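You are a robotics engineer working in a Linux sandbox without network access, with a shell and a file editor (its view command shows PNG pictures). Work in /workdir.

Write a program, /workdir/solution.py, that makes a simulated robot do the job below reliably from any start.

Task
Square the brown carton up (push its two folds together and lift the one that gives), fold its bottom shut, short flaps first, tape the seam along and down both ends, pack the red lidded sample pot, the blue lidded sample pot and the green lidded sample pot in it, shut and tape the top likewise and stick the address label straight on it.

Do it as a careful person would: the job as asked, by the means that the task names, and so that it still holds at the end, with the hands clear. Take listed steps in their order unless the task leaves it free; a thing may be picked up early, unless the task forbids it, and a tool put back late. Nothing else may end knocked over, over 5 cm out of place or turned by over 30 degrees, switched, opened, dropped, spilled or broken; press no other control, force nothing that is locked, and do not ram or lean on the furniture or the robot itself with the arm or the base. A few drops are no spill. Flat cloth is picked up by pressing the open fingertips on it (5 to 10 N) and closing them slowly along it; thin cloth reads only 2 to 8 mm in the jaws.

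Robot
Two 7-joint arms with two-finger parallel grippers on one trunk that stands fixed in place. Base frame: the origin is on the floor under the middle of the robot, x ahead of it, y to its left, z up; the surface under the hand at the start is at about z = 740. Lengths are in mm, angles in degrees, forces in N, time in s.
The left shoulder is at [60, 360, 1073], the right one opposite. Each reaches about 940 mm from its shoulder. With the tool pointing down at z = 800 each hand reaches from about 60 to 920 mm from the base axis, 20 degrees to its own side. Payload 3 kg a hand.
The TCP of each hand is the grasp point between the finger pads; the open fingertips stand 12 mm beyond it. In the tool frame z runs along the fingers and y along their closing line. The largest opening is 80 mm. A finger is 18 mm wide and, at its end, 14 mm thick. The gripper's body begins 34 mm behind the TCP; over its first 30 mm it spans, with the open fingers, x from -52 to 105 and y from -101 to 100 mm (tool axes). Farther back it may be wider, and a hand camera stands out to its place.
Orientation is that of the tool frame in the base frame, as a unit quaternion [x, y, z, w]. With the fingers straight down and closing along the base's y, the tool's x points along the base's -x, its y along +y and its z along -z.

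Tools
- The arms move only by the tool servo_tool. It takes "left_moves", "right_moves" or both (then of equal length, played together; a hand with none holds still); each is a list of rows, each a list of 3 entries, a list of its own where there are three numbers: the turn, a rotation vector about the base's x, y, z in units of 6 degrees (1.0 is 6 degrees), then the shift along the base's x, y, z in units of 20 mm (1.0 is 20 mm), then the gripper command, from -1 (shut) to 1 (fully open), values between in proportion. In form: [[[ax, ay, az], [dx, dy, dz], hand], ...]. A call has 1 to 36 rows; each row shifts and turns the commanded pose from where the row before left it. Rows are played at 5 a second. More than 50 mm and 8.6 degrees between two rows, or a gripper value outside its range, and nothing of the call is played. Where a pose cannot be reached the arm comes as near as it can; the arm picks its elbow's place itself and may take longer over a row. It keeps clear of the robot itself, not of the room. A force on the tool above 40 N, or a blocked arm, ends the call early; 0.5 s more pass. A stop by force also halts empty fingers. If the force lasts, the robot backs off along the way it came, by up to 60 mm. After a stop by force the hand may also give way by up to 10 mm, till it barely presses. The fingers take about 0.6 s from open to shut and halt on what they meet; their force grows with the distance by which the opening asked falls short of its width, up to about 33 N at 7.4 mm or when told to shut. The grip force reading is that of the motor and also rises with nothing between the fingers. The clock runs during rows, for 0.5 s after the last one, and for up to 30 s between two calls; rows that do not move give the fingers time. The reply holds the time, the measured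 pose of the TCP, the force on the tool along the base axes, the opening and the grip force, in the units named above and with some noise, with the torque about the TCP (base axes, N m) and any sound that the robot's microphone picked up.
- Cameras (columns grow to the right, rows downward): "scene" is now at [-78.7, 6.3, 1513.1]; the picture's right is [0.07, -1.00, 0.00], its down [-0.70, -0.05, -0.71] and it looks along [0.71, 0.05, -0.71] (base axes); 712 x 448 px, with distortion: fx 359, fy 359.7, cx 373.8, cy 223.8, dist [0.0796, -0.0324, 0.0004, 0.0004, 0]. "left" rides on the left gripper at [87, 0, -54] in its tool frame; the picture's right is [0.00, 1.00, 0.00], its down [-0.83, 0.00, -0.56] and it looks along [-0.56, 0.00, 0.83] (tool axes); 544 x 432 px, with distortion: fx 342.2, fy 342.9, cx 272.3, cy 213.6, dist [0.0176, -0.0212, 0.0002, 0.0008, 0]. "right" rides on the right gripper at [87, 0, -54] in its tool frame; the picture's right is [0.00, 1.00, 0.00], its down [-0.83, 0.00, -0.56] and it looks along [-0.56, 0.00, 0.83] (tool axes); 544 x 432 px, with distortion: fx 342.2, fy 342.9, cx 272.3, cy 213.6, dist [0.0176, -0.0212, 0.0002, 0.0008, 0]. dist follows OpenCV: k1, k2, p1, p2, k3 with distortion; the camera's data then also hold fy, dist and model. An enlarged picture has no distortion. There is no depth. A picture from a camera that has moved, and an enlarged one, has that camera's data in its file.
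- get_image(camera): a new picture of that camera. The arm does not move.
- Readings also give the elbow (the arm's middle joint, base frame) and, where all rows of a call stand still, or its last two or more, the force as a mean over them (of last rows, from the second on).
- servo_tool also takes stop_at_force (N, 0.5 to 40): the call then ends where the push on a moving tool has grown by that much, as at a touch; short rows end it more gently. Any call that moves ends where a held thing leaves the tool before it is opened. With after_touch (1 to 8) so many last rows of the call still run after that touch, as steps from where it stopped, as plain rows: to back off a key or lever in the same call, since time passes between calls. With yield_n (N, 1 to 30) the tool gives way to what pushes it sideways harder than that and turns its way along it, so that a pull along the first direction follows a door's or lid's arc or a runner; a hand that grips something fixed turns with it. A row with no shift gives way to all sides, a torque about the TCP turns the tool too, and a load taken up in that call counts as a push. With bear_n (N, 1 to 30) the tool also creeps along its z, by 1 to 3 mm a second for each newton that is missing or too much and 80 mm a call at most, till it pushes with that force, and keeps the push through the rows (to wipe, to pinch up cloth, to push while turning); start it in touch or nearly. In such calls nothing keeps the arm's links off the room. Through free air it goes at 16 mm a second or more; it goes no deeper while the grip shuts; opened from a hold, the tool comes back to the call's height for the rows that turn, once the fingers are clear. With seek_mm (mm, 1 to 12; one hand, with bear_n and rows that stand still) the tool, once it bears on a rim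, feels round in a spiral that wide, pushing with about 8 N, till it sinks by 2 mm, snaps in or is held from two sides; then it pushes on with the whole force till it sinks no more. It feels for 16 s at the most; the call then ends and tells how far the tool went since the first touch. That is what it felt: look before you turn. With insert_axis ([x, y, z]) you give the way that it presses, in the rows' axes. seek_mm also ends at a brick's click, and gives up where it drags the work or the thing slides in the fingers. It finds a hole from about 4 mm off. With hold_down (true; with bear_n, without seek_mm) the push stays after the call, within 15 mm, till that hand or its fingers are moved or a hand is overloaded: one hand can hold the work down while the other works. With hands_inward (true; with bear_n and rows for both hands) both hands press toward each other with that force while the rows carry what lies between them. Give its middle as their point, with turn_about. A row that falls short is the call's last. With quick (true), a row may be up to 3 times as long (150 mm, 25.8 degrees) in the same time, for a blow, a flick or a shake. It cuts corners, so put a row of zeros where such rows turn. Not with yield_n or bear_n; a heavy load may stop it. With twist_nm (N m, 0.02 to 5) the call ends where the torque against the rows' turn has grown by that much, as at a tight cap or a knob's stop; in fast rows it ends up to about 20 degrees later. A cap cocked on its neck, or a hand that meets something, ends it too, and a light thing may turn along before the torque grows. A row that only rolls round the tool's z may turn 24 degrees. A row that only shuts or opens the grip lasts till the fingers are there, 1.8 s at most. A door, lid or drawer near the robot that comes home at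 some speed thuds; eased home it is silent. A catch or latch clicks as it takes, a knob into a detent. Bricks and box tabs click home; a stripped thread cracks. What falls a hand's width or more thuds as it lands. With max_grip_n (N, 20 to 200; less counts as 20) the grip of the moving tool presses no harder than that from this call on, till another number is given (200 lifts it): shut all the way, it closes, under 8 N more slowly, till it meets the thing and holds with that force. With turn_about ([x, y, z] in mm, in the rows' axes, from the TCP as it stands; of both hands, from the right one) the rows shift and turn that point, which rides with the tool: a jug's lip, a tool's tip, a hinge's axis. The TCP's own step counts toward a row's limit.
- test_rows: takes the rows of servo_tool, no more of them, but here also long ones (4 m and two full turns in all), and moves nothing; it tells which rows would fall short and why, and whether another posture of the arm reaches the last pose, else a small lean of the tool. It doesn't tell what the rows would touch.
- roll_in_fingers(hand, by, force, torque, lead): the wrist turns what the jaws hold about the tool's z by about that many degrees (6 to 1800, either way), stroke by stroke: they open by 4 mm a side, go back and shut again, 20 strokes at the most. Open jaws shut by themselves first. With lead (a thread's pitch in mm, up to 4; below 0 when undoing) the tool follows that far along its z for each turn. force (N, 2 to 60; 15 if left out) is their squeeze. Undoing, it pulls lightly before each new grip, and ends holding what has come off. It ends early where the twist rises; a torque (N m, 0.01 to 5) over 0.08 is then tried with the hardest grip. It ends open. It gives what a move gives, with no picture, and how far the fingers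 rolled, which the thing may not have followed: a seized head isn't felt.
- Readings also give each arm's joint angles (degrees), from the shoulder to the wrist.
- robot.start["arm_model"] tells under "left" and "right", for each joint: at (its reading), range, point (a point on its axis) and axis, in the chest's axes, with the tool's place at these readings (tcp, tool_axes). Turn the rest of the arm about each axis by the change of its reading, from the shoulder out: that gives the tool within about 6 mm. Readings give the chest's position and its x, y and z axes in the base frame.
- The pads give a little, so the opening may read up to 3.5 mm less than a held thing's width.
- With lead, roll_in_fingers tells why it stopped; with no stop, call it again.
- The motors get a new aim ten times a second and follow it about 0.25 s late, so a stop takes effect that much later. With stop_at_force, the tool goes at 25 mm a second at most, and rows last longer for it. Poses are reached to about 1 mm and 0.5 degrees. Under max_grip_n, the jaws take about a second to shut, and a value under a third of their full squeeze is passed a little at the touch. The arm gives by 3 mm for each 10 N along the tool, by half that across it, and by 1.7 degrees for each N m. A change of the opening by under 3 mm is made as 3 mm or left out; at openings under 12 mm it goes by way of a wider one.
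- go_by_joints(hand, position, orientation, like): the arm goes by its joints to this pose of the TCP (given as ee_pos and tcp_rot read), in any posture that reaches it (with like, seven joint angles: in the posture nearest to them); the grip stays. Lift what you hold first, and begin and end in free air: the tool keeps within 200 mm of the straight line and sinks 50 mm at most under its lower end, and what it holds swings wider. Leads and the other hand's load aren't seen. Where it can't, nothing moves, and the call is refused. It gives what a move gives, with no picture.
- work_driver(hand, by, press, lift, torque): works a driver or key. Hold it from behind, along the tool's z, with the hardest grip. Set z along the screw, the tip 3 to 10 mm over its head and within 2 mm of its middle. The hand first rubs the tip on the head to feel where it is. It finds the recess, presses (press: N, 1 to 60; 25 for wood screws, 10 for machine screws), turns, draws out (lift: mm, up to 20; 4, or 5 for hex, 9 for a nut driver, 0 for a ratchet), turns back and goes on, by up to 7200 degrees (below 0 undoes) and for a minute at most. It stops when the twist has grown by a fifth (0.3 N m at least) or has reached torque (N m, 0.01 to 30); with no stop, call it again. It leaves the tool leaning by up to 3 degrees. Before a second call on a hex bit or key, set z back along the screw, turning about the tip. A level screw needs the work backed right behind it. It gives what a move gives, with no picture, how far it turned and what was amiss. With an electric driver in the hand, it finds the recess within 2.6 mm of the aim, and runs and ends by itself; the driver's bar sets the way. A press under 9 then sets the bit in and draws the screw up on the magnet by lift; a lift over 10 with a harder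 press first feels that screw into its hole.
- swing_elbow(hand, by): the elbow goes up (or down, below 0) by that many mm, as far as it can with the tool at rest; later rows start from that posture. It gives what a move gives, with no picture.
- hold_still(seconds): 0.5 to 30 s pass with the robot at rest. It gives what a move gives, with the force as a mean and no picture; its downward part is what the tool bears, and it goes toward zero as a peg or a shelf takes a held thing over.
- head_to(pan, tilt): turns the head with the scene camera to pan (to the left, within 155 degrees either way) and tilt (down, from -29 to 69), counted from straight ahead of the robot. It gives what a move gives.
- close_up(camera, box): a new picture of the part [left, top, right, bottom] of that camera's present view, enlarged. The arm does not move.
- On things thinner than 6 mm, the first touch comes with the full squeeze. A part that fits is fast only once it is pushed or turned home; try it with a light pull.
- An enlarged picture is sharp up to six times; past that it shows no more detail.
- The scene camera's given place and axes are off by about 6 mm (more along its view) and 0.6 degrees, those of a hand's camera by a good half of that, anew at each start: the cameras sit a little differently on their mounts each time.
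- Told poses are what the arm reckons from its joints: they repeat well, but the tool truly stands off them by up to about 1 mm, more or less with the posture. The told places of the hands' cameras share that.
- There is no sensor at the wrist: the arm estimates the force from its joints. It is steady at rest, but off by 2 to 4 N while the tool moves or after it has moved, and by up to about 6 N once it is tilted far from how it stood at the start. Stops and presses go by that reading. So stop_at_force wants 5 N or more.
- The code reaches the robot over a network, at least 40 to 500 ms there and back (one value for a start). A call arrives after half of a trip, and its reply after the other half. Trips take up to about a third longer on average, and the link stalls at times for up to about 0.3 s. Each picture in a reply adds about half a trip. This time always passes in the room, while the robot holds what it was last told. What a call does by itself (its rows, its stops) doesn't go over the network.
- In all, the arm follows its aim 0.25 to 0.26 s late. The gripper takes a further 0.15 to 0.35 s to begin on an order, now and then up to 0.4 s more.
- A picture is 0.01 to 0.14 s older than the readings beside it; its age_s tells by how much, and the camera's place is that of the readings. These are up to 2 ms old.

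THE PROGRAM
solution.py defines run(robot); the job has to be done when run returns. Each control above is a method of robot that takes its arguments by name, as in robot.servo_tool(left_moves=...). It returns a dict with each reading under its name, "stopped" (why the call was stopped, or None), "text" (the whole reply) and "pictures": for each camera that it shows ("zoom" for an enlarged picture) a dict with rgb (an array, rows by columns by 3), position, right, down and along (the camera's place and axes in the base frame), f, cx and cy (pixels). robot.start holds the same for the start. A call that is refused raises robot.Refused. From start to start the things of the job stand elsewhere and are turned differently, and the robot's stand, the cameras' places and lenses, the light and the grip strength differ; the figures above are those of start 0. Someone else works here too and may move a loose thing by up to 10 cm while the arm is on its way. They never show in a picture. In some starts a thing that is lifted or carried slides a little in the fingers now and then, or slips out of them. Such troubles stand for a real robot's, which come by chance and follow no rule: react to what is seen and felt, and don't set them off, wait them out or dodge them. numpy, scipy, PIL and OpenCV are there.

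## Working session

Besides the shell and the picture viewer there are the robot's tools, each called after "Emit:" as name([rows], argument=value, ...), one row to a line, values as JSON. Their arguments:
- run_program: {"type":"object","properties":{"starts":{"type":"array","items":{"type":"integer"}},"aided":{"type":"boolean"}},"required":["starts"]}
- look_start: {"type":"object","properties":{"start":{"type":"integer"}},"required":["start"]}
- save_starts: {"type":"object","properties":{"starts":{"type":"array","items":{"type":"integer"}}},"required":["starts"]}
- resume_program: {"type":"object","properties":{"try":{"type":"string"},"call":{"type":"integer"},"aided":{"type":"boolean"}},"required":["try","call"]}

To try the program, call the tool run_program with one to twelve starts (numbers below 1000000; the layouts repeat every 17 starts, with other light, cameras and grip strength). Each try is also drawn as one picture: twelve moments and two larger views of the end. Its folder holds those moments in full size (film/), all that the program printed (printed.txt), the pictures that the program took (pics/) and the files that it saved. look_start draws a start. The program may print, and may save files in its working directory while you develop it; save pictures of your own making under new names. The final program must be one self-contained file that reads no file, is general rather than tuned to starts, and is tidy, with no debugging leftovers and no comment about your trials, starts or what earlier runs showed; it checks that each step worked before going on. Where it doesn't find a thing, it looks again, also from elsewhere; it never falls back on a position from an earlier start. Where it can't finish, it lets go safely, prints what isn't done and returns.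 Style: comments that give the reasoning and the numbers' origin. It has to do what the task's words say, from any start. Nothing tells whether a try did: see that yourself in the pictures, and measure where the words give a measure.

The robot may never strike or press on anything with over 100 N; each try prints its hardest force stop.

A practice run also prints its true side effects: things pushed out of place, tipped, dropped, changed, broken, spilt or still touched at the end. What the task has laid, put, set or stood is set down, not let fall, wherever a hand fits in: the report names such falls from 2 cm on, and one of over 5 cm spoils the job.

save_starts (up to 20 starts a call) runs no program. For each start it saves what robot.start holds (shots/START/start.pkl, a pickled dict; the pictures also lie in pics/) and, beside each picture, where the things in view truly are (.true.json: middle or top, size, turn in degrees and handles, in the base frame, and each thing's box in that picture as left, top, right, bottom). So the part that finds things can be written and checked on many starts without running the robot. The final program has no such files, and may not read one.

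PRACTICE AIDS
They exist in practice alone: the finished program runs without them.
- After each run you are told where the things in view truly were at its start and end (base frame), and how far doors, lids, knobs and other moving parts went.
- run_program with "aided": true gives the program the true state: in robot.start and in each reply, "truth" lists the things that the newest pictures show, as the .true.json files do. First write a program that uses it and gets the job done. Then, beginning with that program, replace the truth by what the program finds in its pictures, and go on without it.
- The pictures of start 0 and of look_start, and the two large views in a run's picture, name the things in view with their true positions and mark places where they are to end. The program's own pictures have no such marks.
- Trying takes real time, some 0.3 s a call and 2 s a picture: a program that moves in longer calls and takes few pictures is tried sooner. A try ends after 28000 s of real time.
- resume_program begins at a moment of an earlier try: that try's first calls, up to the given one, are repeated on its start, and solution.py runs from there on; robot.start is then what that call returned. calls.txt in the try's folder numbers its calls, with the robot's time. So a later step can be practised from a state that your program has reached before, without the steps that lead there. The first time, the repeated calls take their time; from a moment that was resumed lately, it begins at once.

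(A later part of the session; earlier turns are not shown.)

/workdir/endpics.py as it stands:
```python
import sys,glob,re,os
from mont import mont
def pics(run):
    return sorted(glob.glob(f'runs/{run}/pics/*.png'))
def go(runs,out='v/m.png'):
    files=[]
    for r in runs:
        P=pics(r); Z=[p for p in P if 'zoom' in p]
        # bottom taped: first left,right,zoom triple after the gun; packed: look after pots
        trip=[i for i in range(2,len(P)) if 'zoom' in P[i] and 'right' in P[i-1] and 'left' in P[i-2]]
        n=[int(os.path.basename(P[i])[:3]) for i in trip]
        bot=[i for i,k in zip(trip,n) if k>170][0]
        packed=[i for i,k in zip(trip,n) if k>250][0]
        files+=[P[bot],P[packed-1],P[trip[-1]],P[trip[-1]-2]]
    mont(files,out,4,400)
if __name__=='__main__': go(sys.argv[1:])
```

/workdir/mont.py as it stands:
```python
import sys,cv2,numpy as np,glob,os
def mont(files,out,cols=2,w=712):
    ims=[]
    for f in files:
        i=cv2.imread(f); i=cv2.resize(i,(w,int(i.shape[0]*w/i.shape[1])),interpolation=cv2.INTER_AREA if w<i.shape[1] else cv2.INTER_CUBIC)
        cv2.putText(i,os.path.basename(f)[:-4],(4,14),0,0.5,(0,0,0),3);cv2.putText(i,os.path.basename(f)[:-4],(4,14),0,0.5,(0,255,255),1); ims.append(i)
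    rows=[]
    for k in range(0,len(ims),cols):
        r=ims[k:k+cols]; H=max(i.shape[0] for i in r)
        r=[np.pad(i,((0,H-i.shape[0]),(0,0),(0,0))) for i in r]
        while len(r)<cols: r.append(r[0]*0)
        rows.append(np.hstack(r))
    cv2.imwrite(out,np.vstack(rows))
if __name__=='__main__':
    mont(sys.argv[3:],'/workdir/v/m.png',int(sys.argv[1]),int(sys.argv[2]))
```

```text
truly, at the start (base frame, mm): brown carton middle [692.0, 73.0, 742.0], turned -87.0 degrees; red lidded sample pot middle [574.0, -241.0, 770.0], turned -90.0 degrees; brown carton inside top [643.0, 70.0, 813.0], turned -87.0 degrees; blue lidded sample pot middle [654.0, -241.0, 770.0], turned -90.0 degrees; green lidded sample pot middle [734.0, -240.0, 770.0], turned -90.0 degrees; address label middle [684.0, 306.0, 823.0], turned -100.0 degrees; label feeder middle [717.0, 300.0, 785.0], turned -100.0 degrees; label board middle [701.0, 303.0, 744.0], turned -100.0 degrees; red tape gun middle [693.0, -365.0, 777.0], turned 0.0 degrees; brown carton left wall middle [691.0, 103.0, 748.0], turned to 2.0 degrees (shut 90.0, open 0.0); brown carton left bottom flap middle [604.0, 99.0, 748.0], turned to 0.0 degrees (shut 90.0, open 0.0); sample board middle [700.0, -325.0, 744.0], turned -90.0 degrees; brown carton left top flap middle [778.0, 107.0, 748.0], turned to 0.0 degrees (shut 90.0, open 0.0); brown carton front bottom flap middle [601.0, 68.0, 742.0], turned to 0.0 degrees (shut 90.0, open 0.0); brown carton right bottom flap middle [614.0, -101.0, 744.0], turned to -0.0 degrees (shut 90.0, open 0.0); brown carton back bottom flap middle [608.0, -71.0, 751.0], turned to 0.0 degrees (shut 90.0, open 0.0)
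truly, at the end (base frame, mm): brown carton middle [660.0, -88.0, 797.0], turned 178.0 degrees; address label middle [657.0, 14.0, 855.0], turned -92.0 degrees; red tape gun middle [689.0, -367.0, 777.0], turned 0.0 degrees; label feeder middle [716.0, 300.0, 785.0], turned -100.0 degrees; sample board middle [699.0, -326.0, 744.0], turned -90.0 degrees; label board middle [701.0, 303.0, 744.0], turned -100.0 degrees; brown carton front top flap middle [661.0, -52.0, 853.0], turned to 90.2 degrees (shut 90.0, open 0.0); brown carton right top flap middle [593.0, -12.0, 849.0], turned to 89.9 degrees (shut 90.0, open 0.0); brown carton left top flap middle [725.0, -20.0, 849.0], turned to 89.9 degrees (shut 90.0, open 0.0); brown carton right wall middle [557.0, -13.0, 797.0], turned to 87.3 degrees (shut 90.0, open 0.0); brown carton back top flap middle [657.0, 20.0, 853.0], turned to 90.2 degrees (shut 90.0, open 0.0); brown carton back wall middle [659.0, 56.0, 797.0], turned to 92.7 degrees (shut 90.0, open 0.0)
truly, parts that move: brown carton left wall turns from 90 (shut) to 0 (open) degrees: 2 at the start, 2 to 135 on the way, 87.3 at the end; brown carton left bottom flap turns from 90 (shut) to 0 (open) degrees: 0 at the start, 0 to 172 on the way, 89.7 at the end; brown carton left top flap turns from 90 (shut) to 0 (open) degrees: 0 at the start, -107.5 to 135.7 on the way, 89.9 at the end; brown carton front bottom flap turns from 90 (shut) to 0 (open) degrees: 0 at the start, -0.1 to 90.4 on the way, 90 at the end; brown carton right bottom flap turns from 90 (shut) to 0 (open) degrees: -0 at the start, -0 to 172 on the way, 89.7 at the end; brown carton back bottom flap turns from 90 (shut) to 0 (open) degrees: 0 at the start, 0 to 90.4 on the way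, 90 at the end; brown carton right wall turns from 90 (shut) to 0 (open) degrees: 2 at the start, 2 to 135 on the way, 87.3 at the end; brown carton back wall turns from 90 (shut) to 0 (open) degrees: 178 at the start, 45 to 178 on the way, 92.7 at the end
Trying again: the blue pot is not in the hand.
Trying again: the tape does not hold the flaps.
The label lies 0 degrees off the line of the carton.
Done.

start 51: the program ran to its end; ended at 858 s after 370 calls; force stops 0; side effects: none; picture: runs/121_start51/film.png
truly, at the start (base frame, mm): brown carton middle [676.0, 52.0, 742.0], turned -86.0 degrees; red lidded sample pot middle [581.0, -239.0, 770.0], turned -89.0 degrees; brown carton inside top [626.0, 49.0, 813.0], turned -86.0 degrees; blue lidded sample pot middle [661.0, -238.0, 770.0], turned -89.0 degrees; green lidded sample pot middle [741.0, -236.0, 770.0], turned -89.0 degrees; address label middle [678.0, 265.0, 823.0], turned -79.0 degrees; red tape gun middle [701.0, -362.0, 777.0], turned 1.0 degrees; sample board middle [708.0, -322.0, 745.0], turned -89.0 degrees; brown carton right bottom flap middle [600.0, -123.0, 744.0], turned to -0.0 degrees (shut 90.0, open 0.0); brown carton back bottom flap middle [594.0, -93.0, 751.0], turned to 0.0 degrees (shut 90.0, open 0.0); brown carton right wall middle [687.0, -117.0, 744.0], turned to 2.0 degrees (shut 90.0, open 0.0); brown carton back wall middle [685.0, -87.0, 751.0], turned to 178.0 degrees (shut 90.0, open 0.0); label feeder middle [711.0, 271.0, 785.0], turned -79.0 degrees; brown carton left bottom flap middle [587.0, 77.0, 748.0], turned to 0.0 degrees (shut 90.0, open 0.0); brown carton right top flap middle [774.0, -111.0, 744.0], turned to -0.0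 degrees (shut 90.0, open 0.0); brown carton back top flap middle [776.0, -81.0, 751.0], turned to 0.0 degrees (shut 90.0, open 0.0)
truly, at the end (base frame, mm): brown carton middle [661.0, -90.0, 797.0], turned 179.0 degrees; address label middle [657.0, 13.0, 855.0], turned -91.0 degrees; red tape gun middle [697.0, -359.0, 777.0], turned 1.0 degrees; label feeder middle [711.0, 271.0, 785.0], turned -79.0 degrees; sample board middle [708.0, -322.0, 744.0], turned -89.0 degrees; brown carton front top flap middle [662.0, -54.0, 853.0], turned to 90.2 degrees (shut 90.0, open 0.0); label board middle [695.0, 268.0, 744.0], turned -79.0 degrees; brown carton right top flap middle [593.0, -15.0, 849.0], turned to 89.9 degrees (shut 90.0, open 0.0); brown carton left top flap middle [725.0, -20.0, 849.0], turned to 89.9 degrees (shut 90.0, open 0.0); brown carton right wall middle [557.0, -16.0, 797.0], turned to 87.2 degrees (shut 90.0, open 0.0); brown carton back top flap middle [656.0, 18.0, 853.0], turned to 90.2 degrees (shut 90.0, open 0.0); brown carton back wall middle [657.0, 54.0, 797.0], turned to 92.8 degrees (shut 90.0, open 0.0)
truly, parts that move: brown carton right bottom flap turns from 90 (shut) to 0 (open) degrees: -0 at the start, -0 to 172 on the way, 89.7 at the end; brown carton back bottom flap turns from 90 (shut) to 0 (open) degrees: 0 at the start, 0 to 90.4 on the way, 90 at the end; brown carton right wall turns from 90 (shut) to 0 (open) degrees: 2 at the start, 2 to 135 on the way, 87.2 at the end; brown carton back wall turns from 90 (shut) to 0 (open) degrees: 178 at the start, 45 to 178 on the way, 92.8 at the end; brown carton left bottom flap turns from 90 (shut) to 0 (open) degrees: 0 at the start, 0 to 172 on the way, 89.7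 at the end; brown carton right top flap turns from 90 (shut) to 0 (open) degrees: -0 at the start, -112.9 to 136.5 on the way, 89.9 at the end; brown carton back top flap turns from 90 (shut) to 0 (open) degrees: 0 at the start, -124.2 to 90.4 on the way, 90.2 at the end; brown carton left wall turns from 90 (shut) to 0 (open) degrees: 2 at the start, 2 to 135 on the way, 87.2 at the end
The label lies 0 degrees off the line of the carton.
Done.

start 52: the program ran to its end; ended at 918 s after 373 calls; force stops 0; side effects: none; picture: runs/121_start52/film.png
truly, at the start (base frame, mm): brown carton middle [714.0, 65.0, 742.0], turned -94.0 degrees; red lidded sample pot middle [594.0, -214.0, 770.0], turned -96.0 degrees; brown carton inside top [665.0, 68.0, 813.0], turned -94.0 degrees; blue lidded sample pot middle [673.0, -222.0, 770.0], turned -96.0 degrees; green lidded sample pot middle [752.0, -230.0, 770.0], turned -96.0 degrees; address label middle [689.0, 310.0, 823.0], turned -83.0 degrees; label feeder middle [722.0, 314.0, 785.0], turned -83.0 degrees; brown carton right bottom flap middle [615.0, -99.0, 744.0], turned to -0.0 degrees (shut 90.0, open 0.0); brown carton back bottom flap middle [613.0, -68.0, 751.0], turned to 0.0 degrees (shut 90.0, open 0.0); brown carton left bottom flap middle [629.0, 101.0, 748.0], turned to 0.0 degrees (shut 90.0, open 0.0); label board middle [706.0, 312.0, 744.0], turned -83.0 degrees; brown carton right wall middle [702.0, -105.0, 744.0], turned to 2.0 degrees (shut 90.0, open 0.0); red tape gun middle [698.0, -350.0, 777.0], turned -6.0 degrees; brown carton back wall middle [704.0, -75.0, 751.0], turned to 178.0 degrees (shut 90.0, open 0.0); brown carton front bottom flap middle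 [623.0, 71.0, 742.0], turned to 0.0 degrees (shut 90.0, open 0.0); sample board middle [709.0, -311.0, 744.0], turned -96.0 degrees
truly, at the end (base frame, mm): brown carton middle [657.0, -59.0, 797.0], turned 174.0 degrees; address label middle [658.0, 46.0, 855.0], turned -96.0 degrees; red tape gun middle [694.0, -345.0, 777.0], turned -6.0 degrees; label feeder middle [722.0, 314.0, 785.0], turned -83.0 degrees; sample board middle [709.0, -312.0, 745.0], turned -96.0 degrees; label board middle [706.0, 312.0, 744.0], turned -83.0 degrees; brown carton front top flap middle [660.0, -23.0, 853.0], turned to 90.2 degrees (shut 90.0, open 0.0); brown carton back top flap middle [661.0, 49.0, 853.0], turned to 90.2 degrees (shut 90.0, open 0.0); brown carton back wall middle [665.0, 85.0, 797.0], turned to 92.8 degrees (shut 90.0, open 0.0); brown carton right top flap middle [595.0, 21.0, 849.0], turned to 89.9 degrees (shut 90.0, open 0.0); brown carton left top flap middle [726.0, 5.0, 849.0], turned to 89.9 degrees (shut 90.0, open 0.0)
truly, parts that move: brown carton right bottom flap turns from 90 (shut) to 0 (open) degrees: -0 at the start, -0 to 172 on the way, 89.7 at the end; brown carton back bottom flap turns from 90 (shut) to 0 (open) degrees: 0 at the start, 0 to 90.4 on the way, 90 at the end; brown carton left bottom flap turns from 90 (shut) to 0 (open) degrees: 0 at the start, 0 to 172 on the way, 89.7 at the end; brown carton right wall turns from 90 (shut) to 0 (open) degrees: 2 at the start, 2 to 135 on the way, 87.2 at the end; brown carton back wall turns from 90 (shut) to 0 (open) degrees: 178 at the start, 45 to 178 on the way, 92.8 at the end; brown carton front bottom flap turns from 90 (shut) to 0 (open) degrees: 0 at the start,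 0 to 90.4 on the way, 90 at the end; brown carton left wall turns from 90 (shut) to 0 (open) degrees: 2 at the start, 2 to 135 on the way, 87.2 at the end; brown carton right top flap turns from 90 (shut) to 0 (open) degrees: -0 at the start, -107.3 to 139.2 on the way, 89.9 at the end
The label lies 0 degrees off the line of the carton.
Done.

start 53: the program ran to its end; ended at 897 s after 365 calls; force stops 0; side effects: none; picture: runs/121_start53/film.png
truly, at the start (base frame, mm): brown carton middle [674.0, 77.0, 742.0], turned -83.0 degrees; red lidded sample pot middle [582.0, -216.0, 770.0], turned -93.0 degrees; brown carton inside top [624.0, 71.0, 813.0], turned -83.0 degrees; blue lidded sample pot middle [662.0, -220.0, 770.0], turned -93.0 degrees; green lidded sample pot middle [741.0, -224.0, 770.0], turned -93.0 degrees; address label middle [712.0, 337.0, 823.0], turned -101.0 degrees; label feeder middle [745.0, 331.0, 785.0], turned -101.0 degrees; brown carton left wall middle [670.0, 107.0, 748.0], turned to 2.0 degrees (shut 90.0, open 0.0); label board middle [729.0, 334.0, 744.0], turned -101.0 degrees; brown carton left bottom flap middle [583.0, 97.0, 748.0], turned to 0.0 degrees (shut 90.0, open 0.0); brown carton left top flap middle [757.0, 118.0, 748.0], turned to 0.0 degrees (shut 90.0, open 0.0); brown carton front bottom flap middle [583.0, 66.0, 742.0], turned to 0.0 degrees (shut 90.0, open 0.0); brown carton front top flap middle [764.0, 88.0, 742.0], turned to 0.0 degrees (shut 90.0, open 0.0); brown carton back bottom flap middle [600.0, -73.0, 751.0], turned to 0.0 degrees (shut 90.0, open 0.0); red tape gun middle [694.0, -347.0, 777.0], turned -3.0 degrees; brown carton back wall middle [690.0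, -62.0, 751.0], turned to 178.0 degrees (shut 90.0, open 0.0)
truly, at the end (base frame, mm): brown carton middle [657.0, -69.0, 797.0], turned 176.0 degrees; address label middle [658.0, 34.0, 855.0], turned -95.0 degrees; red tape gun middle [688.0, -348.0, 777.0], turned -3.0 degrees; label feeder middle [746.0, 331.0, 785.0], turned -101.0 degrees; sample board middle [702.0, -308.0, 744.0], turned -93.0 degrees; label board middle [730.0, 334.0, 744.0], turned -101.0 degrees; brown carton front top flap middle [659.0, -33.0, 853.0], turned to 90.2 degrees (shut 90.0, open 0.0); brown carton right top flap middle [593.0, 10.0, 849.0], turned to 90.0 degrees (shut 90.0, open 0.0); brown carton back top flap middle [658.0, 39.0, 853.0], turned to 90.3 degrees (shut 90.0, open 0.0); brown carton back wall middle [661.0, 75.0, 797.0], turned to 92.8 degrees (shut 90.0, open 0.0); brown carton left top flap middle [725.0, -3.0, 849.0], turned to 90.0 degrees (shut 90.0, open 0.0); brown carton right wall middle [557.0, 11.0, 797.0], turned to 87.2 degrees (shut 90.0, open 0.0)
truly, parts that move: brown carton left wall turns from 90 (shut) to 0 (open) degrees: 2 at the start, 2 to 135 on the way, 87.2 at the end; brown carton left bottom flap turns from 90 (shut) to 0 (open) degrees: 0 at the start, 0 to 172 on the way, 89.7 at the end; brown carton left top flap turns from 90 (shut) to 0 (open) degrees: 0 at the start, -107.2 to 137.5 on the way, 90 at the end; brown carton front bottom flap turns from 90 (shut) to 0 (open) degrees: 0 at the start, -0.1 to 90.4 on the way, 90 at the end; brown carton front top flap turns from 90 (shut) to 0 (open) degrees: 0 at the start, -122.7 to 90.3 on the way, 90.2 at the end; brown carton back bottom flap turns from 90 (shut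) to 0 (open) degrees: 0 at the start, 0 to 90.4 on the way, 90 at the end; brown carton back wall turns from 90 (shut) to 0 (open) degrees: 178 at the start, 45 to 178 on the way, 92.8 at the end; brown carton right bottom flap turns from 90 (shut) to 0 (open) degrees: -0 at the start, -0 to 172 on the way, 89.7 at the end
The label lies 0 degrees off the line of the carton.
Done.

start 54: the program ran to its end; ended at 828 s after 369 calls; force stops 0; side effects: none; picture: runs/121_start54/film.png
truly, at the start (base frame, mm): brown carton middle [703.0, 80.0, 742.0], turned -97.0 degrees; red lidded sample pot middle [573.0, -248.0, 769.0], turned -90.0 degrees; brown carton inside top [654.0, 86.0, 813.0], turned -97.0 degrees; blue lidded sample pot middle [653.0, -249.0, 769.0], turned -90.0 degrees; green lidded sample pot middle [733.0, -249.0, 769.0], turned -90.0 degrees; address label middle [633.0, 302.0, 823.0], turned -87.0 degrees; label feeder middle [666.0, 304.0, 785.0], turned -87.0 degrees; label board middle [650.0, 303.0, 744.0], turned -87.0 degrees; brown carton left bottom flap middle [620.0, 121.0, 748.0], turned to 0.0 degrees (shut 90.0, open 0.0); brown carton right bottom flap middle [594.0, -78.0, 744.0], turned to -0.0 degrees (shut 90.0, open 0.0); brown carton front bottom flap middle [612.0, 92.0, 742.0], turned to 0.0 degrees (shut 90.0, open 0.0); brown carton back bottom flap middle [594.0, -47.0, 751.0], turned to 0.0 degrees (shut 90.0, open 0.0); red tape gun middle [691.0, -373.0, 777.0], turned 0.0 degrees; sample board middle [698.0, -334.0, 744.0], turned -90.0 degrees; brown carton left wall middle [707.0, 110.0, 748.0], turned to 2.0 degrees (shut 90.0, open 0.0); brown carton right wall middle [681.0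, -89.0, 744.0], turned to 2.0 degrees (shut 90.0, open 0.0)
truly, at the end (base frame, mm): brown carton middle [659.0, -96.0, 797.0], turned 179.0 degrees; address label middle [656.0, 6.0, 855.0], turned -92.0 degrees; label feeder middle [668.0, 303.0, 785.0], turned -87.0 degrees; red tape gun middle [684.0, -371.0, 777.0], turned -1.0 degrees; label board middle [652.0, 303.0, 744.0], turned -87.0 degrees; sample board middle [698.0, -334.0, 744.0], turned -90.0 degrees; brown carton front top flap middle [660.0, -60.0, 853.0], turned to 90.2 degrees (shut 90.0, open 0.0); brown carton right top flap middle [591.0, -22.0, 849.0], turned to 89.9 degrees (shut 90.0, open 0.0); brown carton left top flap middle [724.0, -27.0, 849.0], turned to 89.9 degrees (shut 90.0, open 0.0); brown carton right wall middle [556.0, -22.0, 797.0], turned to 87.2 degrees (shut 90.0, open 0.0); brown carton back top flap middle [655.0, 12.0, 853.0], turned to 90.2 degrees (shut 90.0, open 0.0); brown carton back wall middle [656.0, 47.0, 797.0], turned to 92.8 degrees (shut 90.0, open 0.0)
truly, parts that move: brown carton left bottom flap turns from 90 (shut) to 0 (open) degrees: 0 at the start, 0 to 172 on the way, 89.7 at the end; brown carton right bottom flap turns from 90 (shut) to 0 (open) degrees: -0 at the start, -0 to 172 on the way, 89.7 at the end; brown carton front bottom flap turns from 90 (shut) to 0 (open) degrees: 0 at the start, -0.2 to 90.4 on the way, 90 at the end; brown carton back bottom flap turns from 90 (shut) to 0 (open) degrees: 0 at the start, 0 to 90.4 on the way, 90 at the end; brown carton left wall turns from 90 (shut) to 0 (open) degrees: 2 at the start, 2 to 135 on the way, 87.2 at the end; brown carton right wall turns from 90 (shut) to 0 (open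) degrees: 2 at the start, 2 to 135 on the way, 87.2 at the end; brown carton back wall turns from 90 (shut) to 0 (open) degrees: 178 at the start, 45 to 178 on the way, 92.8 at the end; brown carton right top flap turns from 90 (shut) to 0 (open) degrees: -0 at the start, -109.8 to 134.4 on the way, 89.9 at the end
The label lies 0 degrees off the line of the carton.
Done.

start 55: the program ran to its end; ended at 849 s after 374 calls; force stops 0; side effects: none; picture: runs/121_start55/film.png
truly, at the start (base frame, mm): brown carton middle [710.0, 177.0, 742.0], turned -90.0 degrees; red lidded sample pot middle [577.0, -132.0, 770.0], turned -89.0 degrees; brown carton inside top [660.0, 176.0, 813.0], turned -90.0 degrees; blue lidded sample pot middle [657.0, -130.0, 770.0], turned -89.0 degrees; green lidded sample pot middle [737.0, -129.0, 770.0], turned -89.0 degrees; address label middle [690.0, 437.0, 823.0], turned -89.0 degrees; label feeder middle [723.0, 438.0, 785.0], turned -89.0 degrees; label board middle [707.0, 437.0, 744.0], turned -89.0 degrees; brown carton left bottom flap middle [622.0, 206.0, 748.0], turned to 0.0 degrees (shut 90.0, open 0.0); brown carton front bottom flap middle [619.0, 176.0, 742.0], turned to 0.0 degrees (shut 90.0, open 0.0); brown carton left wall middle [710.0, 207.0, 748.0], turned to 2.0 degrees (shut 90.0, open 0.0); red tape gun middle [698.0, -254.0, 777.0], turned 1.0 degrees; brown carton right bottom flap middle [623.0, 6.0, 744.0], turned to -0.0 degrees (shut 90.0, open 0.0); sample board middle [704.0, -214.0, 744.0], turned -89.0 degrees; brown carton back bottom flap middle [619.0, 36.0, 751.0], turned to 0.0 degrees (shut 90.0, open 0.0); brown carton right wall middle [711.0, 6.0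, 744.0], turned to 2.0 degrees (shut 90.0, open 0.0)
truly, at the end (base frame, mm): brown carton middle [647.0, 21.0, 797.0], turned 168.0 degrees; address label middle [661.0, 123.0, 855.0], turned -102.0 degrees; label feeder middle [724.0, 437.0, 785.0], turned -89.0 degrees; brown carton back top flap middle [663.0, 128.0, 853.0], turned to 90.2 degrees (shut 90.0, open 0.0); red tape gun middle [700.0, -253.0, 777.0], turned 1.0 degrees; brown carton right top flap middle [595.0, 107.0, 849.0], turned to 89.9 degrees (shut 90.0, open 0.0); label board middle [708.0, 437.0, 744.0], turned -89.0 degrees; brown carton back wall middle [671.0, 162.0, 797.0], turned to 92.8 degrees (shut 90.0, open 0.0); sample board middle [704.0, -215.0, 744.0], turned -89.0 degrees; brown carton right wall middle [559.0, 113.0, 797.0], turned to 87.2 degrees (shut 90.0, open 0.0); brown carton front top flap middle [655.0, 56.0, 853.0], turned to 90.2 degrees (shut 90.0, open 0.0); brown carton left top flap middle [723.0, 76.0, 849.0], turned to 89.9 degrees (shut 90.0, open 0.0); brown carton right bottom flap middle [595.0, 107.0, 745.0], turned to 89.7 degrees (shut 90.0, open 0.0)
truly, parts that move: brown carton left bottom flap turns from 90 (shut) to 0 (open) degrees: 0 at the start, 0 to 172 on the way, 89.7 at the end; brown carton front bottom flap turns from 90 (shut) to 0 (open) degrees: 0 at the start, -0.1 to 90.4 on the way, 90 at the end; brown carton left wall turns from 90 (shut) to 0 (open) degrees: 2 at the start, 2 to 135 on the way, 87.2 at the end; brown carton right bottom flap turns from 90 (shut) to 0 (open) degrees: -0 at the start, -0 to 172 on the way, 89.7 at the end; brown carton back bottom flap turns from 90 (shut) to 0 (open) degrees: 0 at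 the start, 0 to 90.4 on the way, 90 at the end; brown carton right wall turns from 90 (shut) to 0 (open) degrees: 2 at the start, 2 to 135 on the way, 87.2 at the end; brown carton left top flap turns from 90 (shut) to 0 (open) degrees: 0 at the start, -107 to 136 on the way, 89.9 at the end; brown carton back wall turns from 90 (shut) to 0 (open) degrees: 178 at the start, 45 to 178 on the way, 92.8 at the end
The label lies 0 degrees off the line of the carton.
Done.

start 56: the program ran to its end; ended at 846 s after 363 calls; force stops 0; side effects: none; picture: runs/121_start56/film.png
truly, at the start (base frame, mm): brown carton middle [716.0, 56.0, 742.0], turned -89.0 degrees; red lidded sample pot middle [574.0, -235.0, 770.0], turned -88.0 degrees; brown carton inside top [667.0, 55.0, 813.0], turned -89.0 degrees; blue lidded sample pot middle [653.0, -232.0, 770.0], turned -88.0 degrees; green lidded sample pot middle [733.0, -229.0, 770.0], turned -88.0 degrees; address label middle [649.0, 270.0, 823.0], turned -73.0 degrees; brown carton left bottom flap middle [629.0, 84.0, 748.0], turned to 0.0 degrees (shut 90.0, open 0.0); brown carton front bottom flap middle [625.0, 54.0, 742.0], turned to 0.0 degrees (shut 90.0, open 0.0); brown carton right bottom flap middle [631.0, -116.0, 744.0], turned to -0.0 degrees (shut 90.0, open 0.0); brown carton back bottom flap middle [627.0, -86.0, 751.0], turned to 0.0 degrees (shut 90.0, open 0.0); label feeder middle [681.0, 279.0, 785.0], turned -73.0 degrees; brown carton left wall middle [716.0, 86.0, 748.0], turned to 2.0 degrees (shut 90.0, open 0.0); label board middle [665.0, 275.0, 744.0], turned -73.0 degrees; sample board middle [702.0, -315.0, 744.0], turned -88.0 degrees; red tape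 gun middle [696.0, -355.0, 777.0], turned 2.0 degrees; brown carton back wall middle [718.0, -84.0, 751.0], turned to 178.0 degrees (shut 90.0, open 0.0)
truly, at the end (base frame, mm): brown carton middle [659.0, -86.0, 797.0], turned 178.0 degrees; address label middle [656.0, 18.0, 855.0], turned -93.0 degrees; label feeder middle [682.0, 279.0, 785.0], turned -73.0 degrees; red tape gun middle [691.0, -361.0, 777.0], turned 1.0 degrees; sample board middle [702.0, -316.0, 745.0], turned -88.0 degrees; label board middle [666.0, 275.0, 744.0], turned -73.0 degrees; brown carton front top flap middle [661.0, -50.0, 853.0], turned to 90.2 degrees (shut 90.0, open 0.0); brown carton right top flap middle [593.0, -10.0, 849.0], turned to 89.9 degrees (shut 90.0, open 0.0); brown carton left top flap middle [725.0, -18.0, 849.0], turned to 89.9 degrees (shut 90.0, open 0.0); brown carton right wall middle [557.0, -10.0, 797.0], turned to 87.2 degrees (shut 90.0, open 0.0); brown carton back top flap middle [657.0, 22.0, 853.0], turned to 90.2 degrees (shut 90.0, open 0.0); brown carton back wall middle [659.0, 58.0, 797.0], turned to 92.8 degrees (shut 90.0, open 0.0)
truly, parts that move: brown carton left bottom flap turns from 90 (shut) to 0 (open) degrees: 0 at the start, 0 to 172 on the way, 89.7 at the end; brown carton front bottom flap turns from 90 (shut) to 0 (open) degrees: 0 at the start, -0.1 to 90.4 on the way, 90 at the end; brown carton right bottom flap turns from 90 (shut) to 0 (open) degrees: -0 at the start, -0 to 172 on the way, 89.7 at the end; brown carton back bottom flap turns from 90 (shut) to 0 (open) degrees: 0 at the start, 0 to 90.4 on the way, 90 at the end; brown carton left wall turns from 90 (shut) to 0 (open) degrees: 2 at the start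, 2 to 135 on the way, 87.2 at the end; brown carton back wall turns from 90 (shut) to 0 (open) degrees: 178 at the start, 45 to 178 on the way, 92.8 at the end; brown carton right wall turns from 90 (shut) to 0 (open) degrees: 2 at the start, 2 to 135 on the way, 87.2 at the end; brown carton left top flap turns from 90 (shut) to 0 (open) degrees: 0 at the start, -107.4 to 136.1 on the way, 89.9 at the end
The label lies 1 degrees off the line of the carton.
Done.

start 58: the program ran to its end; ended at 837 s after 364 calls; force stops 0; side effects: none; picture: runs/121_start58/film.png
truly, at the start (base frame, mm): brown carton middle [726.0, 122.0, 742.0], turned -110.0 degrees; red lidded sample pot middle [592.0, -167.0, 770.0], turned -96.0 degrees; brown carton inside top [680.0, 138.0, 813.0], turned -110.0 degrees; blue lidded sample pot middle [672.0, -175.0, 770.0], turned -96.0 degrees; green lidded sample pot middle [751.0, -182.0, 770.0], turned -96.0 degrees; address label middle [698.0, 365.0, 823.0], turned -72.0 degrees; red tape gun middle [698.0, -302.0, 777.0], turned -5.0 degrees; sample board middle [708.0, -263.0, 744.0], turned -96.0 degrees; brown carton right wall middle [669.0, -39.0, 744.0], turned to 2.0 degrees (shut 90.0, open 0.0); brown carton right bottom flap middle [587.0, -9.0, 744.0], turned to -0.0 degrees (shut 90.0, open 0.0); brown carton back wall middle [680.0, -10.0, 751.0], turned to 178.0 degrees (shut 90.0, open 0.0); brown carton back bottom flap middle [593.0, 21.0, 751.0], turned to 0.0 degrees (shut 90.0, open 0.0); brown carton left bottom flap middle [654.0, 180.0, 748.0], turned to 0.0 degrees (shut 90.0, open 0.0); brown carton right top flap middle [752.0, -68.0, 744.0], turned to -0.0 degrees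 (shut 90.0, open 0.0); brown carton front bottom flap middle [640.0, 152.0, 742.0], turned to 0.0 degrees (shut 90.0, open 0.0); brown carton back top flap middle [766.0, -40.0, 751.0], turned to 0.0 degrees (shut 90.0, open 0.0)
truly, at the end (base frame, mm): brown carton middle [649.0, -16.0, 797.0], turned 169.0 degrees; address label middle [659.0, 86.0, 855.0], turned -101.0 degrees; label feeder middle [730.0, 375.0, 785.0], turned -72.0 degrees; red tape gun middle [697.0, -300.0, 777.0], turned -6.0 degrees; label board middle [715.0, 370.0, 744.0], turned -72.0 degrees; sample board middle [708.0, -264.0, 744.0], turned -96.0 degrees; brown carton back top flap middle [662.0, 91.0, 853.0], turned to 90.3 degrees (shut 90.0, open 0.0); brown carton right top flap middle [594.0, 69.0, 849.0], turned to 89.9 degrees (shut 90.0, open 0.0); brown carton back wall middle [669.0, 126.0, 797.0], turned to 92.8 degrees (shut 90.0, open 0.0); brown carton right wall middle [559.0, 74.0, 797.0], turned to 87.2 degrees (shut 90.0, open 0.0); brown carton front top flap middle [655.0, 19.0, 853.0], turned to 90.2 degrees (shut 90.0, open 0.0); brown carton left top flap middle [723.0, 41.0, 849.0], turned to 89.9 degrees (shut 90.0, open 0.0)
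truly, parts that move: brown carton right wall turns from 90 (shut) to 0 (open) degrees: 2 at the start, 2 to 135 on the way, 87.2 at the end; brown carton right bottom flap turns from 90 (shut) to 0 (open) degrees: -0 at the start, -0 to 172 on the way, 89.7 at the end; brown carton back wall turns from 90 (shut) to 0 (open) degrees: 178 at the start, 45 to 178 on the way, 92.8 at the end; brown carton back bottom flap turns from 90 (shut) to 0 (open) degrees: 0 at the start, 0 to 90.4 on the way, 90 at the end; brown carton left bottom flap turns from 90 (shut) to 0 (open) degrees: 0 at the start, 0 to 172 on the way, 89.7 at the end; brown carton right top flap turns from 90 (shut) to 0 (open) degrees: -0 at the start, -108.8 to 135.5 on the way, 89.9 at the end; brown carton front bottom flap turns from 90 (shut) to 0 (open) degrees: 0 at the start, -0.2 to 90.4 on the way, 90 at the end; brown carton back top flap turns from 90 (shut) to 0 (open) degrees: 0 at the start, -125.7 to 90.4 on the way, 90.3 at the end
The label lies 0 degrees off the line of the carton.
Done.
```

```bash
cd /workdir; python3 endpics.py 121_start47 121_start48 121_start49 121_start51; cp v/m.png v/e1.png; python3 endpics.py 121_start52 121_start53 121_start54 121_start55; cp v/m.png v/e2.png; python3 endpics.py 121_start56 121_start58 121_start50; cp v/m.png v/e3.png; ls runs/121_start50/pics/*.png | sed 's/.*\///' | tr '\n' ' '
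```

```text
000_left.png 000_right.png 000_scene.png 003_left.png 004_right.png 005_scene.png 006_zoom.png 009_left.png 010_right.png 012_left.png 013_right.png 015_left.png 016_right.png 017_zoom.png 022_left.png 023_right.png 024_zoom.png 030_left.png 031_right.png 032_zoom.png 052_left.png 053_right.png 054_zoom.png 077_left.png 078_right.png 079_zoom.png 091_left.png 092_right.png 093_zoom.png 102_left.png 103_right.png 104_zoom.png 115_left.png 116_right.png 117_zoom.png 126_left.png 127_zoom.png 130_left.png 138_right.png 139_zoom.png 141_right.png 145_right.png 147_right.png 154_zoom.png 163_right.png 165_right.png 172_zoom.png 192_zoom.png 203_left.png 204_right.png 205_zoom.png 214_left.png 215_right.png 216_zoom.png 225_left.png 226_right.png 227_zoom.png 241_left.png 242_right.png 243_zoom.png 247_right.png 249_right.png 261_right.png 263_right.png 270_right.png 272_right.png 284_right.png 286_right.png 298_left.png 299_right.png 300_zoom.png 301_left.png 302_right.png 314_left.png 315_right.png 316_zoom.png 324_right.png 325_zoom.png 327_right.png 333_left.png 334_zoom.png 336_left.png 344_right.png 345_zoom.png 347_right.png 350_right.png 352_right.png 358_zoom.png 377_zoom.png 388_left.png 389_right.png 390_zoom.png 393_left.png 394_right.png 395_zoom.png 402_left.png 403_zoom.png 405_left.png 413_right.png 414_zoom.png 416_right.png 419_right.png 421_right.png 427_zoom.png 446_zoom.png 457_left.png 458_right.png 459_zoom.png 462_left.png 464_left.png 468_left.png 476_right.png 491_left.png 492_right.png 493_zoom.png 495_left.png 496_right.png 502_left.png 503_right.png 504_zoom.png 
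```

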